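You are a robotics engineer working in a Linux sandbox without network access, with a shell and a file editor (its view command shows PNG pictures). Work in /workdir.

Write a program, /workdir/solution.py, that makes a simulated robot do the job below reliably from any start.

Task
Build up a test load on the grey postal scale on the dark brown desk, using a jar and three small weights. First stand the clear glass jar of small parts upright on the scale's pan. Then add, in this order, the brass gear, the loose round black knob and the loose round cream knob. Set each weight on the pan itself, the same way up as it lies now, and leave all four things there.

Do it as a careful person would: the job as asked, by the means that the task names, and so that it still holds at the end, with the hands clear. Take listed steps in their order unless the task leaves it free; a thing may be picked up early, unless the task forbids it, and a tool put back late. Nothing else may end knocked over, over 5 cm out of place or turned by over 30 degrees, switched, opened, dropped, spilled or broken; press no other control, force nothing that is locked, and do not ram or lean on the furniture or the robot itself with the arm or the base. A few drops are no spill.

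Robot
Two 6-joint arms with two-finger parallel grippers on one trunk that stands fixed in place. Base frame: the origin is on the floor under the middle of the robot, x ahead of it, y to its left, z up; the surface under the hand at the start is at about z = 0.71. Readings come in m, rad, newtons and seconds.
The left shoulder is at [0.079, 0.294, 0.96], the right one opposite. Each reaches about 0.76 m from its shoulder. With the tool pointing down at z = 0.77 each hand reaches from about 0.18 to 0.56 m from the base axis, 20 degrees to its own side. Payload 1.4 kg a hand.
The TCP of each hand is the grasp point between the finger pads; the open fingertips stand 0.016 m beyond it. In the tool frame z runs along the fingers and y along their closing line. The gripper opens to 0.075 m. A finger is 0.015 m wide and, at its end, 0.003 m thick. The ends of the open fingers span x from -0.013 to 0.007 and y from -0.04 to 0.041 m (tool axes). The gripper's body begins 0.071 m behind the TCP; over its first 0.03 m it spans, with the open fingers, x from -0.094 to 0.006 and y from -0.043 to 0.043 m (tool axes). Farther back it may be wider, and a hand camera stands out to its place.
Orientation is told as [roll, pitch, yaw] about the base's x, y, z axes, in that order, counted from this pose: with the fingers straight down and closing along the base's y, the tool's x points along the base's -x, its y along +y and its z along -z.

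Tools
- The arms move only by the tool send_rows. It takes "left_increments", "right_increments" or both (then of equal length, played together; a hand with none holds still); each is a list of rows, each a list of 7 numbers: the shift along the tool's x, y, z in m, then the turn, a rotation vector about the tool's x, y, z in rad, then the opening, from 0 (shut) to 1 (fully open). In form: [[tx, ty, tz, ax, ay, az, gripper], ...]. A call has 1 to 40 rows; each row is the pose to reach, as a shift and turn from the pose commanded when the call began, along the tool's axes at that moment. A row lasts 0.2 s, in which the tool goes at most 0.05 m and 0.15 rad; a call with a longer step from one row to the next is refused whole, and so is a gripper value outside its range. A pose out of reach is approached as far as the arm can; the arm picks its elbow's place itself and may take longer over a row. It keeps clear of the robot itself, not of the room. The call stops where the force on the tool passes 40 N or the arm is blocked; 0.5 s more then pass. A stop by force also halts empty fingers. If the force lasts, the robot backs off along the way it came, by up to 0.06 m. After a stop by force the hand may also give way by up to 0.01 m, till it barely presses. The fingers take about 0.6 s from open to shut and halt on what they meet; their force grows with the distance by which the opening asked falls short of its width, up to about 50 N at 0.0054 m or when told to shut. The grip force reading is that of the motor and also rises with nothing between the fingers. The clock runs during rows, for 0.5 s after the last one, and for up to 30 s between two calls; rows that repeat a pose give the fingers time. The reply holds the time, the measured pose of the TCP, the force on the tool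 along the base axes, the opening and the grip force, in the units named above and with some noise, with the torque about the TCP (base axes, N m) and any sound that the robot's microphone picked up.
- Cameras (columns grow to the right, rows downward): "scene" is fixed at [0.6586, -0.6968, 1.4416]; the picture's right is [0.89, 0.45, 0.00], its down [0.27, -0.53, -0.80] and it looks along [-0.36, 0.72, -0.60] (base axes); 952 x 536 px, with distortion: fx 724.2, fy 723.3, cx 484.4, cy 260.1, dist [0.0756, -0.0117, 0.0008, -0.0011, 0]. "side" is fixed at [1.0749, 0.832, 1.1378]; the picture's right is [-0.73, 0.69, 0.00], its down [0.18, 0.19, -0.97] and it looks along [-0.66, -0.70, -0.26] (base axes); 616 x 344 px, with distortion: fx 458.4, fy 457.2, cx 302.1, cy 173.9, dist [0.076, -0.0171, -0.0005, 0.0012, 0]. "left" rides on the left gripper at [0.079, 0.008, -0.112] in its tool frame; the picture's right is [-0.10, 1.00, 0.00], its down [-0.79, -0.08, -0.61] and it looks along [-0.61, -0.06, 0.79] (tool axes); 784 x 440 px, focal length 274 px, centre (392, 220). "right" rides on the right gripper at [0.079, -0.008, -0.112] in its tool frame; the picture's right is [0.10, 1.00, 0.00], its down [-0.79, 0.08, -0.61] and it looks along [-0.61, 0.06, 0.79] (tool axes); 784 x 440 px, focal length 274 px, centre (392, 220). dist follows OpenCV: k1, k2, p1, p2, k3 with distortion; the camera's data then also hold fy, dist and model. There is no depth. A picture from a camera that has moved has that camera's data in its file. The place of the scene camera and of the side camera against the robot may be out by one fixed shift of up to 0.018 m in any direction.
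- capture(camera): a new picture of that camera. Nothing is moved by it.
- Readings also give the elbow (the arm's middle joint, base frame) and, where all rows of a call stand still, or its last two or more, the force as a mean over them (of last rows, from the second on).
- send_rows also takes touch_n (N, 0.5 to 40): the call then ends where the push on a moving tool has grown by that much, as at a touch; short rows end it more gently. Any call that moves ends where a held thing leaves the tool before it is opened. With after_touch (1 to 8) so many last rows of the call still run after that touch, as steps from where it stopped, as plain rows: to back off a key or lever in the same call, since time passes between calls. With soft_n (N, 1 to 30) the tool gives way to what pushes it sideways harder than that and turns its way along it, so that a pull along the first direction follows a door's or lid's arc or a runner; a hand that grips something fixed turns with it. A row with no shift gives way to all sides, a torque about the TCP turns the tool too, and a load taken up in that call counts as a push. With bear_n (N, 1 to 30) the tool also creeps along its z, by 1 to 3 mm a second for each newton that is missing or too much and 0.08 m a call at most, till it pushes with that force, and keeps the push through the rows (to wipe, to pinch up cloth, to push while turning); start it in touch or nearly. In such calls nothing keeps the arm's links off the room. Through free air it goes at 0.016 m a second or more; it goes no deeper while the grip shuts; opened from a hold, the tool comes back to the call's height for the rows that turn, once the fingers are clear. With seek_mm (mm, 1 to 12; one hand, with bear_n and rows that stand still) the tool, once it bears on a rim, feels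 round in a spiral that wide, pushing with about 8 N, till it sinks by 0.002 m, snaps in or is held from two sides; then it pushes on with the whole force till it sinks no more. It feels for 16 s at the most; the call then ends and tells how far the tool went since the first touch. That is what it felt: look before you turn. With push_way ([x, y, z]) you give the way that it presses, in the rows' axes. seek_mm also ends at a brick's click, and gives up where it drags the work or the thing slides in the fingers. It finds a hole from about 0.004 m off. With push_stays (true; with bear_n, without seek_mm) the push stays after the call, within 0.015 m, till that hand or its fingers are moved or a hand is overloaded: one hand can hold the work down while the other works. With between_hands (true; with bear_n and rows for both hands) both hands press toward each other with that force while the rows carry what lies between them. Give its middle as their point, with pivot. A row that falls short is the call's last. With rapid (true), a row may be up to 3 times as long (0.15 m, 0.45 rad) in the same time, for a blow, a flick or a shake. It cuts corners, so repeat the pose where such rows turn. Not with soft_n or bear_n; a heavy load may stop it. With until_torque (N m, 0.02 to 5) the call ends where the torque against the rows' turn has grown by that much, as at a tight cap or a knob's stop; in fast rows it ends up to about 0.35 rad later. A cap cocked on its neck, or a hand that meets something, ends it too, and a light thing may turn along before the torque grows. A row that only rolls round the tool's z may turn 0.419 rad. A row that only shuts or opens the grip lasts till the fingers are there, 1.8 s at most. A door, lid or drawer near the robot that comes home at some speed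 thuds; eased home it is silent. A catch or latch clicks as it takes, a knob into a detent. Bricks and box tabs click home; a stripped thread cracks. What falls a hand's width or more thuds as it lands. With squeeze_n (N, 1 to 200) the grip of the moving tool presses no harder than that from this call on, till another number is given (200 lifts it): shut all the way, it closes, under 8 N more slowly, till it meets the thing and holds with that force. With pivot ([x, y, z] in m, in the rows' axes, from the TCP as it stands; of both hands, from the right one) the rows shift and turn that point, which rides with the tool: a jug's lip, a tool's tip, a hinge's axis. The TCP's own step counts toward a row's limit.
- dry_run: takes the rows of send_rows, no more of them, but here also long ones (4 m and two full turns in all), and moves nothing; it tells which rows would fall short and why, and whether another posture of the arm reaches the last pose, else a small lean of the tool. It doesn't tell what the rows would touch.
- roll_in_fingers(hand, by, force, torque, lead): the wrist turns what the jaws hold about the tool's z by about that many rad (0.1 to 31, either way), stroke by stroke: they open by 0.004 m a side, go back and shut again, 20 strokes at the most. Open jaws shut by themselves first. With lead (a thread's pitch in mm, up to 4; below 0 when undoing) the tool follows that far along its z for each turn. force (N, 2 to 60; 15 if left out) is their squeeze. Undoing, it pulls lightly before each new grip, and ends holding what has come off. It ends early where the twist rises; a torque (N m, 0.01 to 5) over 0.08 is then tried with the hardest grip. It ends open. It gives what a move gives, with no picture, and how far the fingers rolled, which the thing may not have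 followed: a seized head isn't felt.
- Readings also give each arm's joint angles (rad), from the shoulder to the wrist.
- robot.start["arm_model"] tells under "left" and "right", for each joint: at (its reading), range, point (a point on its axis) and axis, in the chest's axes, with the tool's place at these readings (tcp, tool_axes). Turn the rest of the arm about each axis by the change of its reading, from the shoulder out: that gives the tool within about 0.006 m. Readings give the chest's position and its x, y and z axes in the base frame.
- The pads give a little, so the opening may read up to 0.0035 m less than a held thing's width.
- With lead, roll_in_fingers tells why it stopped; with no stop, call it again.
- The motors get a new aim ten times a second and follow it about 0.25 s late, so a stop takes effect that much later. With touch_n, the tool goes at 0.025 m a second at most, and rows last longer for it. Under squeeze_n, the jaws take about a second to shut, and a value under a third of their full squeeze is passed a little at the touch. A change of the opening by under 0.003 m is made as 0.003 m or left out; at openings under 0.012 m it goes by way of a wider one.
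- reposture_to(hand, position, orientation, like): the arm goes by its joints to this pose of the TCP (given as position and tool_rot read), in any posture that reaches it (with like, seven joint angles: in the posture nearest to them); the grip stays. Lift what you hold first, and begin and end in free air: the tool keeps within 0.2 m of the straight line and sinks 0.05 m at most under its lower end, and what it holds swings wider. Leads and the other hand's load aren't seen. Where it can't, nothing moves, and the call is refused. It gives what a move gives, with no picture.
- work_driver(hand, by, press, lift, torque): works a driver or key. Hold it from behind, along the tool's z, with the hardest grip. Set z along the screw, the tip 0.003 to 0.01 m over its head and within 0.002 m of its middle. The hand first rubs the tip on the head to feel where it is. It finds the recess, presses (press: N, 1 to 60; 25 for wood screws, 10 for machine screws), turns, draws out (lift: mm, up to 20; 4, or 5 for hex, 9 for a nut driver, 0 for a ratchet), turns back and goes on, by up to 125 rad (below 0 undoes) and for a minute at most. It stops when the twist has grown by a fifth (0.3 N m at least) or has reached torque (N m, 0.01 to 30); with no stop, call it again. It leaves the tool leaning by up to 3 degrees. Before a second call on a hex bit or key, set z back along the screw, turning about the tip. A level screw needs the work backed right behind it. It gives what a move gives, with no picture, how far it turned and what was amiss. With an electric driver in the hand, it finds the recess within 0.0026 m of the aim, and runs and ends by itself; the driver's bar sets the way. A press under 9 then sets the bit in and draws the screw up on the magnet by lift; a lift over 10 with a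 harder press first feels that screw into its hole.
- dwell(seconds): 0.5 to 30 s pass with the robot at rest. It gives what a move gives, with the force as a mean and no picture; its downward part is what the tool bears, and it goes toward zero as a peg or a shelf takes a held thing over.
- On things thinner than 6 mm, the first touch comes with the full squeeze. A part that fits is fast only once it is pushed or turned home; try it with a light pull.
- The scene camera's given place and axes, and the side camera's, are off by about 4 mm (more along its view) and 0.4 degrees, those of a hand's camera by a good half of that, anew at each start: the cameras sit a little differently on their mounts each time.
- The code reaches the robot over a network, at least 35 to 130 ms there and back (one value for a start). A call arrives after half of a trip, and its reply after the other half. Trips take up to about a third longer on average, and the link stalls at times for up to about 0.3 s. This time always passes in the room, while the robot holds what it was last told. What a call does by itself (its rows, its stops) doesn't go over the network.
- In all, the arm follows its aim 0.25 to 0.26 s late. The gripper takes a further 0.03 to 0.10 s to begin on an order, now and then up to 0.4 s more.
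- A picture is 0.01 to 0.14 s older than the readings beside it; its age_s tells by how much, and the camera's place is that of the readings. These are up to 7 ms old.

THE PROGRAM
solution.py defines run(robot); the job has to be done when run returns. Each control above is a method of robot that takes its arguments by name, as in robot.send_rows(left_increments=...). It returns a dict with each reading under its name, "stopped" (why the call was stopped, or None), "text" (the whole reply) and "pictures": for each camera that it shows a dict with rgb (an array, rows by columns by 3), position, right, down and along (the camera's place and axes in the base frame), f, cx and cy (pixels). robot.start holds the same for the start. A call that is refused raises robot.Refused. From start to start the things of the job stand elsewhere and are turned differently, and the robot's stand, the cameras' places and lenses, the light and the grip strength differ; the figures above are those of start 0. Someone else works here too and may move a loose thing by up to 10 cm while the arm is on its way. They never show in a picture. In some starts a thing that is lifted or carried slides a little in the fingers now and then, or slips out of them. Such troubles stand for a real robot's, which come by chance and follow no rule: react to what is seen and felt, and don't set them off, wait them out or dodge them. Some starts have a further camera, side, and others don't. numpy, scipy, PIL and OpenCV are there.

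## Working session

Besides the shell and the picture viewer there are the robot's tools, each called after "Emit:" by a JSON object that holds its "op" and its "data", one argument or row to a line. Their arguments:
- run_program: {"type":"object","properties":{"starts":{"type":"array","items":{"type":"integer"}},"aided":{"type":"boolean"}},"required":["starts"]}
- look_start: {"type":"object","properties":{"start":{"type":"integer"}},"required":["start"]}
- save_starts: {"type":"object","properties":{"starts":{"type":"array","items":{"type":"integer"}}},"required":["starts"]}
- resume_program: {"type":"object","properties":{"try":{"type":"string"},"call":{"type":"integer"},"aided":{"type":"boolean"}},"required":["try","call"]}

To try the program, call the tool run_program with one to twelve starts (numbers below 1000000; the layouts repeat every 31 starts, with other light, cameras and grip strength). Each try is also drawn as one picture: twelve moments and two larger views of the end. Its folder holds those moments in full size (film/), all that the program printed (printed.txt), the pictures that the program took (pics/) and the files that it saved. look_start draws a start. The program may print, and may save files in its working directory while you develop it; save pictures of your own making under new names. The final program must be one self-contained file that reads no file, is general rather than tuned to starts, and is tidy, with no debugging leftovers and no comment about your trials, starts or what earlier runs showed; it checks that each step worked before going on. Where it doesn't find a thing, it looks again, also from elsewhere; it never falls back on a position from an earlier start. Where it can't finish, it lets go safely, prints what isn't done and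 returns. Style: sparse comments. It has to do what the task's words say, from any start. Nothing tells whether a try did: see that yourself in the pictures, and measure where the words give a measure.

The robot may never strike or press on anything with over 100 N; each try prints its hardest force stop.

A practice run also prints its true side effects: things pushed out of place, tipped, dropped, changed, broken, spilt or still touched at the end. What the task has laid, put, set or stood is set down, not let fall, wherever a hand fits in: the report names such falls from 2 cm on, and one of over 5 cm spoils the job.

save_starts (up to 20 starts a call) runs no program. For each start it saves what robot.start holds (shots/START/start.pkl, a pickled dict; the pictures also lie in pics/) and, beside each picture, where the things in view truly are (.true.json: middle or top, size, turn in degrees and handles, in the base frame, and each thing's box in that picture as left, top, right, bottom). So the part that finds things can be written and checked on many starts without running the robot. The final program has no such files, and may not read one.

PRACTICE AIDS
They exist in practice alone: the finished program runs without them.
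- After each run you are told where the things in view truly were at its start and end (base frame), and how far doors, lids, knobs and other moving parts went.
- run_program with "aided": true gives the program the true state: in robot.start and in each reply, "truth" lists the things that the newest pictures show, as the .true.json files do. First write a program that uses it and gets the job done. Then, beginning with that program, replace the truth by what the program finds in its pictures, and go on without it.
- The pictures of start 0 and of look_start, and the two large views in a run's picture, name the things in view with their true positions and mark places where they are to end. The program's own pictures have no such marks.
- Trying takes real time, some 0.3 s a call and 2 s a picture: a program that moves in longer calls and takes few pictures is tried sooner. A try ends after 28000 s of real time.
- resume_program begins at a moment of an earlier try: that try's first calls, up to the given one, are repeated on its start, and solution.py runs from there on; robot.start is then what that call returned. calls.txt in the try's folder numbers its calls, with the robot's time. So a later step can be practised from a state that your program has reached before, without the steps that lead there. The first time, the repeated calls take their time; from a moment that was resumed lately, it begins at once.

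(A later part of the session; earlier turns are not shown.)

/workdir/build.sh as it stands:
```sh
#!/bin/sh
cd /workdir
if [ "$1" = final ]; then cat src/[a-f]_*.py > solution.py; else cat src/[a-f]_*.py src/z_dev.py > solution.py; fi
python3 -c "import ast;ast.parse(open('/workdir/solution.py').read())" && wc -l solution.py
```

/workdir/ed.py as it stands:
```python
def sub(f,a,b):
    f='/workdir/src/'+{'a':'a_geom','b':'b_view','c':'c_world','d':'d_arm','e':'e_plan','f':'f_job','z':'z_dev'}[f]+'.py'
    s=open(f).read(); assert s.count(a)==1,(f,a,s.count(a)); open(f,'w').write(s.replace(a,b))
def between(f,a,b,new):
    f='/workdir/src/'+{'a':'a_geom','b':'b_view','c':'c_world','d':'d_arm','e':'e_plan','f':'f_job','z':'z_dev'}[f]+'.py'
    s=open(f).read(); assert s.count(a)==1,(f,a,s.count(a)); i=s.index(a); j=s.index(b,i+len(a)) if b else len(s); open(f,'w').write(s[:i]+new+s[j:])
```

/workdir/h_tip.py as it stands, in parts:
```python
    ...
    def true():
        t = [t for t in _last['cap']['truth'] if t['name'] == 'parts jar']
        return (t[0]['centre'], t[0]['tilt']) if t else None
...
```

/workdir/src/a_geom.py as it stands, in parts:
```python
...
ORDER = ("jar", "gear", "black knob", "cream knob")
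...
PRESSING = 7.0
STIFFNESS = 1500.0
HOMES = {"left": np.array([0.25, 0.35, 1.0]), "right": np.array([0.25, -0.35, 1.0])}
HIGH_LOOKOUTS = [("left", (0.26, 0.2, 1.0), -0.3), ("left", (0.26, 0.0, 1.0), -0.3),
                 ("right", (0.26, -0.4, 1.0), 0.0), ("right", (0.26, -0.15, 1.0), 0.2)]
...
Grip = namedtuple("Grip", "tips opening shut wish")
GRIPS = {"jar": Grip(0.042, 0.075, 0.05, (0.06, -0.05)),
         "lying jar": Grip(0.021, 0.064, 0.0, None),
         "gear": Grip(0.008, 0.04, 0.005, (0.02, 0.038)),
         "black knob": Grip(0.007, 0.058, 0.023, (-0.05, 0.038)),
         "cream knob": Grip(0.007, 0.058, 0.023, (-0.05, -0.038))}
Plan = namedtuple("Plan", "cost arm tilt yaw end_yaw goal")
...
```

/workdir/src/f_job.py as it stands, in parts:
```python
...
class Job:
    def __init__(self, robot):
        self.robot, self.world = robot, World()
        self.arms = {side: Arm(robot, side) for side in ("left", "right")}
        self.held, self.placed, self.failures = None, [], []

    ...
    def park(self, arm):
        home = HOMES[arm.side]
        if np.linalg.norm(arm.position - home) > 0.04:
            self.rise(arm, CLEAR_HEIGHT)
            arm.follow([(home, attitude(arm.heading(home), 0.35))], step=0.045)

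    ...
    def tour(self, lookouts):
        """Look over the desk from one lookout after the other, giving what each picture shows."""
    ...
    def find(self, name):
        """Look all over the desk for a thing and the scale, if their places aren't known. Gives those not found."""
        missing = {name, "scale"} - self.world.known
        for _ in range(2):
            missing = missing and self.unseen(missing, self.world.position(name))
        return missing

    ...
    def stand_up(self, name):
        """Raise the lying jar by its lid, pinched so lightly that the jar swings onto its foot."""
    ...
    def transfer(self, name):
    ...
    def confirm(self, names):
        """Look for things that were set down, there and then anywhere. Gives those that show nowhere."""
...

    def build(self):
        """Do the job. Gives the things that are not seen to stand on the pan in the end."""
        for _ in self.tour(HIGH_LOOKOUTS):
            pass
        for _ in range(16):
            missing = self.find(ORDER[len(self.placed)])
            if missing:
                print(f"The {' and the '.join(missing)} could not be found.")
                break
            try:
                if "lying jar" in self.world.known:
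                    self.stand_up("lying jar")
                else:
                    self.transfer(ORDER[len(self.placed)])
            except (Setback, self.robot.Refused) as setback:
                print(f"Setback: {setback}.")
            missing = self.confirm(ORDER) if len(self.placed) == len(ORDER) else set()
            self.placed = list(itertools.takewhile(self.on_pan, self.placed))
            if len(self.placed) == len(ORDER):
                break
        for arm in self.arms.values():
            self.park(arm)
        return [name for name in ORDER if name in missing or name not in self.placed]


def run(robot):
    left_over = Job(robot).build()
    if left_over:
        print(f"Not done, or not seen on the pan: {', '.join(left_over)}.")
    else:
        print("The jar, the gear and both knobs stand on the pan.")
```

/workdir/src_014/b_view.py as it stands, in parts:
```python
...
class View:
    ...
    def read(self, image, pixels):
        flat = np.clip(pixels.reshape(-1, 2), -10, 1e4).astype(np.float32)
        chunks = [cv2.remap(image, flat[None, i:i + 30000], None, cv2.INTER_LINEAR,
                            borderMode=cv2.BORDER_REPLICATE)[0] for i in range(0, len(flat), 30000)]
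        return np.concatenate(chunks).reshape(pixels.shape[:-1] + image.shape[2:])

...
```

Emit:
{"op": "run_program", "data": {
  "starts": [74,75,76,77,78,79],
  "aided": true
}}

```text
start 74: the program ran to its end; ended at 281 s after 250 calls; force stops 0; side effects: none; picture: runs/017_start74/film.png
truly, at the start (base frame, m): parts jar middle [0.419, -0.262, 0.76], turned -31.0 degrees; postal scale pan top [0.53, 0.083, 0.751], turned 0.0 degrees; brass gear middle [0.372, 0.199, 0.719], turned 177.0 degrees; spare knob middle [0.394, 0.057, 0.721], turned 178.0 degrees; spare knob middle [0.427, -0.154, 0.721], turned 166.0 degrees; postal scale middle [0.53, 0.061, 0.73], turned 0.0 degrees; wire spool middle [0.55, -0.262, 0.735], turned 0.0 degrees
truly, at the end (base frame, m): parts jar middle [0.577, 0.054, 0.801], turned 2.0 degrees; postal scale pan top [0.53, 0.083, 0.751], turned 0.0 degrees; brass gear middle [0.544, 0.124, 0.76], turned 123.0 degrees; spare knob middle [0.479, 0.118, 0.762], turned 133.0 degrees; spare knob middle [0.48, 0.041, 0.762], turned 128.0 degrees; gooseneck lamp power switch middle [0.314, 0.724, 0.961], turned to -0.0 degrees (shut 0.0, open 18.0); wire spool middle [0.55, -0.262, 0.735], turned 0.0 degrees; gooseneck lamp middle [0.253, 0.77, 1.122], turned 0.0 degrees; desk speaker volume knob middle [0.17, 0.775, 0.962], turned to 0.0 degrees (shut 0.0, open 180.0)
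truly, parts that move: desk left writing slide slides from 0 (shut) to 300 (open) mm: 0 at the start, 0 to 0 on the way, 0 at the end; gooseneck lamp power switch turns from 0 (shut) to 18 (open) degrees: -0 at the start, -0 to -0 on the way, -0 at the end; desk speaker volume knob turns from 0 (shut) to 180 (open) degrees: 0 at the start, 0 to 0 on the way, 0 at the end; desk left top drawer slides from 0 (shut) to 380 (open) mm: 0 at the start, 0 to 0 on the way, 0 at the end; desk left file drawer slides from 0 (shut) to 400 (open) mm: 0 at the start, 0 to 0 on the way, 0 at the end
Setback: the jar is not in the fingers.
Setback: the gear is not in the fingers.
Setback: the black knob is not in the fingers.
Setback: the cream knob is not in the fingers.
The jar, the gear and both knobs stand on the pan.

start 75: the program ran to its end; ended at 304 s after 281 calls; force stops 0; side effects: none; picture: runs/017_start75/film.png
truly, at the start (base frame, m): parts jar middle [0.454, -0.422, 0.76], turned 45.0 degrees; postal scale pan top [0.53, -0.167, 0.751], turned 0.0 degrees; brass gear middle [0.324, -0.058, 0.719], turned 171.0 degrees; spare knob middle [0.391, -0.111, 0.721], turned -172.0 degrees; spare knob middle [0.321, -0.289, 0.721], turned 96.0 degrees; wire spool middle [0.55, -0.512, 0.735], turned 0.0 degrees; postal scale middle [0.53, -0.189, 0.73], turned 0.0 degrees; desk left writing slide middle [0.534, 0.0, 0.661], slid to 0.0 (shut 0.0, open 0.3); felt pen middle [0.77, -0.36, 0.966], turned 180.0 degrees; desk left top drawer middle [0.504, 0.0, 0.557], slid to 0.0 (shut 0.0, open 0.38)
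truly, at the end (base frame, m): parts jar middle [0.576, -0.199, 0.801], turned 78.0 degrees; postal scale pan top [0.53, -0.167, 0.751], turned 0.0 degrees; brass gear middle [0.548, -0.128, 0.76], turned 93.0 degrees; spare knob middle [0.479, -0.121, 0.762], turned -164.0 degrees; spare knob middle [0.48, -0.212, 0.762], turned 72.0 degrees; gooseneck lamp middle [0.253, 0.72, 1.122], turned 0.0 degrees; desk microphone middle [0.05, 0.72, 1.086], turned 30.0 degrees; postal scale middle [0.53, -0.189, 0.73], turned 0.0 degrees; desk speaker middle [0.19, 0.78, 1.03], turned -20.0 degrees; wire spool middle [0.55, -0.512, 0.735], turned 0.0 degrees; stiff coiled cable middle [0.26, 0.75, 0.825], turned 140.0 degrees; stiff coiled cable middle [0.26, 0.75, 0.803], turned 70.0 degrees
truly, parts that move: desk left writing slide slides from 0 (shut) to 300 (open) mm: 0 at the start, 0 to 0 on the way, 0 at the end; desk left top drawer slides from 0 (shut) to 380 (open) mm: 0 at the start, 0 to 0 on the way, 0 at the end; desk lamp power switch turns from 0 (shut) to 18 (open) degrees: -0 at the start, -0 to -0 on the way, -0 at the end; desk speaker volume knob turns from 0 (shut) to 180 (open) degrees: 0 at the start, 0 to 0 on the way, 0 at the end; gooseneck lamp power switch turns from 0 (shut) to 18 (open) degrees: -0 at the start, -0 to -0 on the way, -0 at the end; desk left file drawer slides from 0 (shut) to 400 (open) mm: 0 at the start, 0 to 0 on the way, 0 at the end
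Setback: the jar is not in the fingers.
Setback: the jar is not in the fingers.
Setback: the gear is not in the fingers.
Setback: the gear is not in the fingers.
Setback: the black knob is not in the fingers.
Setback: the cream knob is not in the fingers.
The jar, the gear and both knobs stand on the pan.

start 76: the program ran to its end; ended at 303 s after 262 calls; force stops 0; side effects: none; picture: runs/017_start76/film.png
truly, at the start (base frame, m): parts jar middle [0.43, -0.249, 0.76], turned 165.0 degrees; postal scale pan top [0.53, 0.024, 0.751], turned 0.0 degrees; brass gear middle [0.495, 0.188, 0.719], turned -76.0 degrees; spare knob middle [0.323, 0.064, 0.721], turned -81.0 degrees; spare knob middle [0.307, -0.084, 0.721], turned -102.0 degrees; postal scale middle [0.53, 0.002, 0.73], turned 0.0 degrees; desk left writing slide middle [0.534, 0.0, 0.661], slid to 0.0 (shut 0.0, open 0.3); wire spool middle [0.55, -0.321, 0.735], turned 0.0 degrees; bottle of cement middle [0.76, 0.04, 0.912], turned -90.0 degrees
truly, at the end (base frame, m): parts jar middle [0.578, -0.006, 0.801], turned -163.0 degrees; postal scale pan top [0.53, 0.024, 0.751], turned 0.0 degrees; brass gear middle [0.543, 0.062, 0.76], turned -133.0 degrees; spare knob middle [0.479, 0.061, 0.762], turned -35.0 degrees; spare knob middle [0.478, -0.018, 0.762], turned -138.0 degrees; book middle [0.05, 0.45, 0.671], turned 3.0 degrees; wire spool middle [0.55, -0.321, 0.735], turned 0.0 degrees; book middle [0.05, 0.45, 0.647], turned 0.0 degrees; stiff coiled cable middle [0.26, 0.75, 0.825], turned 140.0 degrees; stiff coiled cable middle [0.26, 0.75, 0.803], turned 70.0 degrees
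truly, parts that move: desk left writing slide slides from 0 (shut) to 300 (open) mm: 0 at the start, 0 to 0 on the way, 0 at the end; desk left top drawer slides from 0 (shut) to 380 (open) mm: 0 at the start, 0 to 0 on the way, 0 at the end; desk left file drawer slides from 0 (shut) to 400 (open) mm: 0 at the start, 0 to 0 on the way, 0 at the end; gooseneck lamp power switch turns from 0 (shut) to 18 (open) degrees: -0 at the start, -0 to -0 on the way, -0 at the end; desk speaker volume knob turns from 0 (shut) to 180 (open) degrees: 0 at the start, 0 to 0 on the way, 0 at the end
Setback: the jar is not in the fingers.
Setback: the jar is not in the fingers.
Setback: the gear is not in the fingers.
Setback: the black knob is not in the fingers.
Setback: the cream knob has moved.
Setback: the cream knob is no longer where it was.
Setback: the cream knob is not in the fingers.
The jar, the gear and both knobs stand on the pan.

start 77: the program ran to its end; ended at 259 s after 228 calls; force stops 0; side effects: none; picture: runs/017_start77/film.png
truly, at the start (base frame, m): parts jar middle [0.479, -0.49, 0.76], turned 98.0 degrees; postal scale pan top [0.53, -0.182, 0.751], turned 0.0 degrees; brass gear middle [0.471, 0.015, 0.719], turned -101.0 degrees; spare knob middle [0.377, -0.119, 0.721], turned -115.0 degrees; spare knob middle [0.394, -0.208, 0.721], turned 114.0 degrees; desk left writing slide middle [0.534, 0.0, 0.661], slid to 0.0 (shut 0.0, open 0.3); postal scale middle [0.53, -0.204, 0.73], turned 0.0 degrees; wire spool middle [0.55, -0.527, 0.735], turned 0.0 degrees; desk left top drawer middle [0.504, 0.0, 0.557], slid to 0.0 (shut 0.0, open 0.38); office chair seat middle [-0.185, -0.6, 0.744], turned to -0.0 degrees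 (shut 0.0, open 360.0)
truly, at the end (base frame, m): parts jar middle [0.577, -0.216, 0.801], turned 161.0 degrees; postal scale pan top [0.53, -0.182, 0.751], turned 0.0 degrees; brass gear middle [0.546, -0.141, 0.76], turned -80.0 degrees; spare knob middle [0.48, -0.146, 0.762], turned -93.0 degrees; spare knob middle [0.483, -0.224, 0.762], turned 112.0 degrees; book middle [0.05, 0.45, 0.671], turned 3.0 degrees; book middle [0.05, 0.45, 0.647], turned 0.0 degrees; postal scale middle [0.53, -0.204, 0.73], turned 0.0 degrees; stiff coiled cable middle [0.26, 0.75, 0.825], turned 140.0 degrees; wire spool middle [0.55, -0.527, 0.735], turned 0.0 degrees
truly, parts that move: desk left writing slide slides from 0 (shut) to 300 (open) mm: 0 at the start, 0 to 0 on the way, 0 at the end; desk left top drawer slides from 0 (shut) to 380 (open) mm: 0 at the start, 0 to 0 on the way, 0 at the end; office chair seat turns from 0 (shut) to 360 (open) degrees: -0 at the start, -0 to -0 on the way, -0 at the end; desk lamp power switch turns from 0 (shut) to 18 (open) degrees: -0 at the start, -0 to -0 on the way, -0 at the end; desk left file drawer slides from 0 (shut) to 400 (open) mm: 0 at the start, 0 to 0 on the way, 0 at the end
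Setback: the right arm did not get through: left the tool.
Setback: the gear is not in the fingers.
Setback: the black knob is not in the fingers.
Setback: the cream knob is not in the fingers.
The jar, the gear and both knobs stand on the pan.

start 78: the program ran to its end; ended at 242 s after 226 calls; force stops 0; side effects: none; picture: runs/017_start78/film.png
truly, at the start (base frame, m): parts jar middle [0.425, -0.209, 0.76], turned -92.0 degrees; postal scale pan top [0.466, 0.035, 0.751], turned 0.0 degrees; brass gear middle [0.306, 0.144, 0.719], turned -75.0 degrees; spare knob middle [0.322, 0.075, 0.721], turned -107.0 degrees; spare knob middle [0.327, -0.028, 0.721], turned -76.0 degrees; postal scale middle [0.466, 0.013, 0.73], turned 0.0 degrees; wire spool middle [0.486, -0.31, 0.735], turned 0.0 degrees; bottle of varnish middle [0.76, -0.14, 0.917], turned -90.0 degrees; oil pen middle [0.765, -0.09, 0.942], turned -90.0 degrees; bottle of cement middle [0.76, 0.09, 0.912], turned -90.0 degrees; tin of flux middle [0.76, -0.025, 0.9], turned -90.0 degrees; desk left top drawer middle [0.504, 0.05, 0.557], slid to 0.0 (shut 0.0, open 0.38); bottle of ink middle [0.765, 0.045, 0.935], turned -90.0 degrees
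truly, at the end (base frame, m): parts jar middle [0.511, 0.006, 0.801], turned -54.0 degrees; postal scale pan top [0.466, 0.035, 0.751], turned 0.0 degrees; brass gear middle [0.48, 0.075, 0.76], turned -100.0 degrees; spare knob middle [0.412, 0.082, 0.762], turned -71.0 degrees; spare knob middle [0.416, -0.009, 0.762], turned -54.0 degrees; wire spool middle [0.486, -0.31, 0.735], turned 0.0 degrees; book middle [0.05, 0.5, 0.671], turned 3.0 degrees; book middle [0.05, 0.5, 0.647], turned 0.0 degrees
truly, parts that move: desk left top drawer slides from 0 (shut) to 380 (open) mm: 0 at the start, 0 to 0 on the way, 0 at the end; desk left writing slide slides from 0 (shut) to 300 (open) mm: 0 at the start, 0 to 0 on the way, 0 at the end; desk left file drawer slides from 0 (shut) to 400 (open) mm: 0 at the start, 0 to 0 on the way, 0 at the end; gooseneck lamp power switch turns from 0 (shut) to 18 (open) degrees: -0 at the start, -0 to -0 on the way, -0 at the end; desk speaker volume knob turns from 0 (shut) to 180 (open) degrees: 0 at the start, 0 to 0 on the way, 0 at the end
Setback: the jar is not in the fingers.
Setback: the gear is not in the fingers.
Setback: the black knob is not in the fingers.
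Setback: the cream knob is not in the fingers.
The jar, the gear and both knobs stand on the pan.

start 79: the program ran to its end; ended at 264 s after 234 calls; force stops 0; side effects: none; picture: runs/017_start79/film.png
truly, at the start (base frame, m): parts jar middle [0.444, -0.266, 0.76], turned -111.0 degrees; postal scale pan top [0.53, 0.014, 0.751], turned 0.0 degrees; brass gear middle [0.39, 0.09, 0.719], turned -144.0 degrees; spare knob middle [0.393, -0.019, 0.721], turned 110.0 degrees; spare knob middle [0.326, -0.073, 0.721], turned -137.0 degrees; wire spool middle [0.55, -0.331, 0.735], turned 0.0 degrees; postal scale middle [0.53, -0.008, 0.73], turned 0.0 degrees; desk left writing slide middle [0.534, -0.05, 0.661], slid to 0.0 (shut 0.0, open 0.3); bottle of varnish middle [0.76, -0.24, 0.917], turned -90.0 degrees; oil pen middle [0.765, -0.19, 0.942], turned -90.0 degrees; tin of flux middle [0.76, -0.125, 0.9], turned -90.0 degrees
truly, at the end (base frame, m): parts jar middle [0.574, -0.018, 0.801], turned -68.0 degrees; postal scale pan top [0.53, 0.014, 0.751], turned 0.0 degrees; brass gear middle [0.543, 0.055, 0.76], turned 165.0 degrees; spare knob middle [0.478, 0.047, 0.762], turned 78.0 degrees; spare knob middle [0.481, -0.028, 0.762], turned -151.0 degrees; gooseneck lamp power switch middle [0.314, 0.624, 0.961], turned to -0.0 degrees (shut 0.0, open 18.0); gooseneck lamp middle [0.253, 0.67, 1.122], turned 0.0 degrees; desk speaker volume knob middle [0.17, 0.675, 0.962], turned to 0.0 degrees (shut 0.0, open 180.0); desk microphone middle [0.05, 0.67, 1.086], turned 30.0 degrees; desk speaker middle [0.19, 0.73, 1.03], turned -20.0 degrees; book middle [0.05, 0.4, 0.671], turned 3.0 degrees; stiff coiled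 cable middle [0.26, 0.7, 0.825], turned 140.0 degrees; wire spool middle [0.55, -0.331, 0.735], turned 0.0 degrees; stiff coiled cable middle [0.26, 0.7, 0.803], turned 70.0 degrees; book middle [0.05, 0.4, 0.647], turned 0.0 degrees; stiff coiled cable middle [0.26, 0.7, 0.781], turned 0.0 degrees
truly, parts that move: desk left writing slide slides from 0 (shut) to 300 (open) mm: 0 at the start, 0 to 0 on the way, 0 at the end; gooseneck lamp power switch turns from 0 (shut) to 18 (open) degrees: -0 at the start, -0 to -0 on the way, -0 at the end; desk speaker volume knob turns from 0 (shut) to 180 (open) degrees: 0 at the start, 0 to 0 on the way, 0 at the end; desk left top drawer slides from 0 (shut) to 380 (open) mm: 0 at the start, 0 to 0 on the way, 0 at the end; desk left file drawer slides from 0 (shut) to 400 (open) mm: 0 at the start, 0 to 0 on the way, 0 at the end
Setback: the jar is not in the fingers.
Setback: the gear is not in the fingers.
Setback: the black knob is not in the fingers.
Setback: the cream knob is not in the fingers.
The jar, the gear and both knobs stand on the pan.
```

```bash
cd /workdir; ./build.sh; for r in runs/017*; do echo $r; grep RESULT $r/log.txt | grep -A1 slip | grep -v '^--' | cut -c7-150 | paste - -; done
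```

```text
1175 solution.py
runs/017_start74
 slip at [ 0.5395 -0.1448  0.792 ]	     jar[0.546, -0.128, 0.76]/0
 slip at [0.4384 0.2282 0.7755]	    gear[0.454, 0.227, 0.719]/0
 slip at [0.3863 0.0368 0.7638]	    knob[0.413, 0.106, 0.721]/0
 slip at [ 0.4231 -0.1535  0.7524]	    knob[0.449, -0.121, 0.721]/0
runs/017_start75
 slip at [ 0.4448 -0.4214  0.7837]	     jar[0.496, -0.399, 0.76]/0
 slip at [ 0.3962 -0.0152  0.7612]	    gear[0.427, -0.014, 0.719]/0
 slip at [ 0.3838 -0.1121  0.7749]	    knob[0.453, -0.119, 0.762]/0
 slip at [ 0.3195 -0.291   0.752 ]	    knob[0.33, -0.27, 0.721]/0
runs/017_start76
 slip at [ 0.4427 -0.2337  0.7772]	     jar[0.499, -0.199, 0.76]/0
 slip at [0.4902 0.1867 0.7466]	    gear[0.546, 0.16, 0.719]/0
 slip at [0.3979 0.0643 0.7905]	    knob[0.41, 0.053, 0.721]/0
 slip at [ 0.3025 -0.0914  0.7492]	    knob[0.361, -0.054, 0.721]/0
runs/017_start77
 slip at [ 0.4703 -0.4862  0.782 ]	     jar[0.476, -0.489, 0.76]/0
 slip at [ 0.5378 -0.0377  0.7709]	    gear[0.537, -0.068, 0.719]/0
 slip at [ 0.3768 -0.1199  0.7499]	    knob[0.414, -0.121, 0.721]/0
 slip at [ 0.3908 -0.2095  0.7727]	    knob[0.412, -0.21, 0.721]/0
runs/017_start78
 slip at [ 0.4525 -0.1403  0.8169]	     jar[0.486, -0.079, 0.795]/0
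 slip at [0.3022 0.1443 0.7612]	    gear[0.356, 0.168, 0.719]/0
 slip at [0.3162 0.0647 0.7755]	    knob[0.34, 0.074, 0.721]/0
 slip at [ 0.3241 -0.0413  0.7556]	    knob[0.325, -0.031, 0.721]/0
runs/017_start79
 slip at [ 0.5241 -0.1417  0.8224]	     jar[0.555, -0.106, 0.795]/0
 slip at [0.4734 0.078  0.7958]	    gear[0.485, 0.066, 0.76]/0
 slip at [ 0.391  -0.0183  0.7505]	    knob[0.411, -0.009, 0.721]/0
 slip at [ 0.3241 -0.0767  0.7529]	    knob[0.385, -0.038, 0.721]/0
```

```bash
cd /workdir; python3 - <<'E'
import re
for r in ('75','76'):
    L=[re.sub(r'est-true.*HELD','HELD',l.rstrip()) for l in open(f'runs/017_start{r}/log.txt')]
    L=[l for l in L if 'est-true' not in l and 'LOOK' not in l]
    for i,l in enumerate(L):
        if 'not in the fingers' in l and 'SETBACK' not in L[i-1] and not any('RESULT slip' in x for x in L[i-4:i]):
            print(r,*[re.sub(' +',' ',x)[:140] for x in L[i-6:i+1]],[x for x in L[i:i+10] if 'RESULT' in x],sep='\n')
E
```

```text
75
 SETBACK in carry the jar is not in the fingers
 SETBACK in deliver the jar is not in the fingers
WITHDRAW right
 t34.3 r n5 d [-48.4 -3.4 -81.1] p [ 0.5224 -0.3796 0.8872] F [-4.0, 0.7, -3.7] w 0.075 0.0
 t35.0 r n1 d [ -9.4 -0.4 -10.9] p [ 0.5252 -0.3784 0.9028] F [-2.4, -0.3, -3.5] w 0.075 0.1
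RESULT jar[0.496, -0.399, 0.76]/0
 SETBACK in transfer the jar is not in the fingers
[]
75
 t56.5 r n2 d [-14.5 0.2 -10.9] p [ 0.4893 -0.3994 0.7889] F [3.3, -0.6, -4.5] w 0.0552 36.0
 HELD [ 0.493 -0.399 0.728 0.829] [ 1.4 -1.1 -0.3] slid -0.6
DELIVER right
CARRY right [ 0.5704 -0.2027 0.8108] 0.18859444836838013
 t59.5 r n7 d [-51.8 58.9 1.1] p [ 0.5567 -0.3554 0.8264] F [-2.0, 0.1, -1.0] w 0.0493 0.1 stopped in row 7 (right hand): the held thing lef
 t60.8 r n3 d [0. 0. 0.] p [ 0.5565 -0.3565 0.8265] F [-0.6, 0.3, 1.2] w 0.075 0.0
 SETBACK in carry the jar is not in the fingers
['RESULT     jar[0.549, -0.359, 0.76]/0']
75
 SETBACK in carry the jar is not in the fingers
 SETBACK in deliver the jar is not in the fingers
WITHDRAW right
 t62.2 r n4 d [-36.8 -1.8 -65.3] p [ 0.5543 -0.3565 0.8927] F [1.4, 0.4, -2.6] w 0.075 0.0
 t63.0 r n1 d [-6.1 -0.1 -6.6] p [ 0.5568 -0.3559 0.9003] F [4.9, -0.3, -1.7] w 0.075 0.1
RESULT jar[0.549, -0.359, 0.76]/0
 SETBACK in transfer the jar is not in the fingers
[]
75
 SETBACK in carry the gear is not in the fingers
 SETBACK in deliver the gear is not in the fingers
WITHDRAW right
 t125.1 r n8 d [ -94.6 -2. -106.6] p [ 0.4541 -0.0177 0.8873] F [0.8, 1.0, -3.2] w 0.0398 0.1
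 t125.8 r n1 d [-9.6 0.2 -9.5] p [ 0.4562 -0.0167 0.9035] F [-3.1, -2.0, -2.9] w 0.0398 0.2
RESULT gear[0.427, -0.014, 0.719]/0
 SETBACK in transfer the gear is not in the fingers
[]
75
 t146.8 r n2 d [-11.2 1.1 -6.4] p [ 0.4225 -0.0139 0.7539] F [2.7, 3.0, -4.0] w 0.0106 42.7
 HELD [ 0.427 -0.014 0.726 0.745] [ 1.9 -1.1 1.4] slid 0.9
DELIVER right
CARRY right [ 0.5401 -0.1278 0.7755] -0.26179328206889746
 t148.8 r n9 d [-64.5 -57.1 23.3] p [ 0.4666 -0.0117 0.7704] F [0.7, -0.7, 0.6] w 0.0048 0.0 stopped in row 4 (right hand): the held thing l
 t150.2 r n3 d [0. 0. 0.] p [ 0.4667 -0.0119 0.7703] F [-0.8, 0.2, -0.5] w 0.0398 0.0
 SETBACK in carry the gear is not in the fingers
['RESULT    gear[0.451, -0.011, 0.719]/0']
75
 SETBACK in carry the gear is not in the fingers
 SETBACK in deliver the gear is not in the fingers
WITHDRAW right
 t152.1 r n7 d [-89.8 0.3 -96.4] p [ 0.4655 -0.0145 0.8921] F [-0.5, -0.2, -3.0] w 0.0398 0.0
 t152.9 r n1 d [-8.1 2. -6. ] p [ 0.4658 -0.012 0.9013] F [-3.1, -4.5, -3.3] w 0.0398 0.2
RESULT gear[0.451, -0.011, 0.719]/0
 SETBACK in transfer the gear is not in the fingers
[]
75
 SETBACK in carry the black knob is not in the fingers
 SETBACK in deliver the black knob is not in the fingers
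WITHDRAW right
 t216.9 r n5 d [-46.2 -0.4 -87.2] p [ 0.4728 -0.1191 0.8886] F [-3.4, -1.5, -3.1] w 0.0581 0.1
 t217.7 r n1 d [-7.3 1.5 -9.4] p [ 0.4752 -0.1181 0.9017] F [-2.2, -0.6, -3.5] w 0.0581 0.2
RESULT knob[0.453, -0.119, 0.762]/0
 SETBACK in transfer the black knob is not in the fingers
[]
75
 SETBACK in carry the cream knob is not in the fingers
 SETBACK in deliver the cream knob is not in the fingers
WITHDRAW right
 t265.1 r n8 d [ -66.8 -2.7 -127.6] p [ 0.3451 -0.2445 0.8952] F [1.5, -1.2, -2.2] w 0.0574 0.0
 t265.8 r n1 d [-1.5 -1.2 -4.6] p [ 0.3448 -0.2455 0.9003] F [1.0, 0.6, -2.3] w 0.0574 0.0
RESULT knob[0.33, -0.27, 0.721]/0
 SETBACK in transfer the cream knob is not in the fingers
[]
76
 HELD [ 0.426 -0.247 0.724 0.825] [ 3. 6.3 -0.9] slid -1.8
DELIVER right
CARRY right [ 0.5717 -0.002 0.8087] 0.5274128304786037
 t29.5 r n1 d [-2.9 0.2 -3.9] p [ 0.4216 -0.2486 0.7832] F [0.6, 0.9, -4.2] w 0.0552 32.5
 t31.7 r n8 d [-56.5 45.3 49.8] p [ 0.4848 -0.2132 0.8001] F [1.2, 0.6, -1.4] w 0.0492 0.1 stopped in row 6 (right hand): the held thing lef
 t33.1 r n3 d [0. 0. 0.] p [ 0.4847 -0.213 0.8 ] F [0.5, 0.3, 0.1] w 0.0749 0.0
 SETBACK in carry the jar is not in the fingers
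['RESULT     jar[0.458, -0.233, 0.76]/0']
76
 SETBACK in carry the jar is not in the fingers
 SETBACK in deliver the jar is not in the fingers
WITHDRAW right
 t34.8 r n5 d [-63.1 3.4 -71.2] p [ 0.4827 -0.2147 0.8894] F [-0.7, -0.3, -3.5] w 0.0749 0.0
 t35.6 r n1 d [-5.5 1.5 -2.8] p [ 0.4848 -0.2132 0.8944] F [0.4, -0.2, -2.9] w 0.0749 0.1
RESULT jar[0.458, -0.233, 0.76]/0
 SETBACK in transfer the jar is not in the fingers
[]
76
 SETBACK in carry the jar is not in the fingers
 SETBACK in deliver the jar is not in the fingers
WITHDRAW right
 t62.6 r n5 d [-62.5 3.6 -69.3] p [ 0.523 -0.1761 0.8832] F [-1.3, -1.4, -4.3] w 0.0749 0.0
 t63.4 r n1 d [-8.7 0.3 -6.8] p [ 0.5256 -0.1763 0.8941] F [0.3, -0.4, -3.1] w 0.0749 0.1
RESULT jar[0.499, -0.199, 0.76]/0
 SETBACK in transfer the jar is not in the fingers
[]
76
 SETBACK in carry the gear is not in the fingers
 SETBACK in deliver the gear is not in the fingers
WITHDRAW left
 t124.3 l n5 d [-48.9 -0.8 -74.2] p [0.5586 0.1474 0.88 ] F [-0.6, 0.4, -3.6] w 0.0403 0.1
 t125.1 l n1 d [ -9.1 0.3 -10.9] p [0.5615 0.1464 0.8957] F [-0.2, 0.6, -2.9] w 0.0403 0.1
RESULT gear[0.546, 0.16, 0.719]/0
 SETBACK in transfer the gear is not in the fingers
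[]
76
 SETBACK in carry the black knob is not in the fingers
 SETBACK in deliver the black knob is not in the fingers
WITHDRAW left
 t179.0 l n6 d [-31.2 0.3 -99. ] p [0.4231 0.0667 0.887 ] F [-0.6, 0.2, -3.3] w 0.0581 0.0
 t179.8 l n1 d [ -2.4 -1.5 -11.1] p [0.4227 0.0655 0.8993] F [0.0, -0.3, -1.5] w 0.0581 0.0
RESULT knob[0.41, 0.053, 0.721]/0
 SETBACK in transfer the black knob is not in the fingers
[]
76
 SETBACK in carry the cream knob is not in the fingers
 SETBACK in deliver the cream knob is not in the fingers
WITHDRAW right
 t261.2 r n7 d [ -55.2 9.2 -116.1] p [ 0.3806 -0.0566 0.8915] F [1.6, 0.8, -2.8] w 0.0576 0.2
 t262.1 r n1 d [-3.4 -0.4 -4.1] p [ 0.3822 -0.0573 0.8958] F [-2.0, -0.6, -3.3] w 0.0576 0.2
RESULT knob[0.361, -0.054, 0.721]/0
 SETBACK in transfer the cream knob is not in the fingers
[]
```

```bash
cd /workdir; export OMP_NUM_THREADS=1; python3 - <<'E'
from ed import *
sub('a','Grip(0.042, 0.075, 0.05, ','Grip(0.042, 0.075, 0.0485, ')
sub('a','Grip(0.008, 0.04, 0.005, ','Grip(0.008, 0.04, 0.003, ')
sub('a','Grip(0.007, 0.058, 0.023, (-0.05, 0.038))','Grip(0.007, 0.058, 0.022, (-0.05, 0.038))')
sub('a','Grip(0.007, 0.058, 0.023, (-0.05, -0.038))','Grip(0.007, 0.058, 0.022, (-0.05, -0.038))')
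s=open('src/f_job.py').read()
s=s[:s.index('    def build(self):')]+'''    def build(self):
        for _ in self.tour(HIGH_LOOKOUTS):
            pass
        for _ in range(ATTEMPTS):
            self.missing = self.find(ORDER[len(self.placed)])
            if self.missing:
                break
            try:
                if "lying jar" in self.world.known:
                    self.stand_up("lying jar")
                else:
                    self.transfer(ORDER[len(self.placed)])
            except (Setback, self.robot.Refused) as setback:
                print(f"Setback: {setback}.")
            if len(self.placed) == len(ORDER):
                self.missing = self.confirm(ORDER)
            self.placed = list(itertools.takewhile(self.on_pan, self.placed))
            if len(self.placed) == len(ORDER):
                break
        for arm in self.arms.values():
            self.park(arm)


def run(robot):
    job = Job(robot)
    try:
        job.build()
    except robot.Refused as refusal:
        print(f"Stopped, as the robot refused a move: {refusal}")
    if job.missing:
        print(f"Not seen from any side: {', '.join(sorted(job.missing))}.")
    left_over = [name for name in ORDER if name in job.missing or name not in job.placed]
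    if left_over:
        print(f"Not done, or not confirmed on the pan: {', '.join(left_over)}.")
    else:
        print("The jar, the gear and both knobs stand on the pan.")
'''
open('src/f_job.py','w').write(s)
sub('f','self.held, self.placed, self.failures = None, [], []','self.held, self.placed, self.missing, self.failures = None, [], set(), []')
sub('a','STIFFNESS = 1500.0\n','STIFFNESS = 1500.0\nATTEMPTS = 20\n')
E
./build.sh; cp -r src src_018
```

```text
1181 solution.py
```

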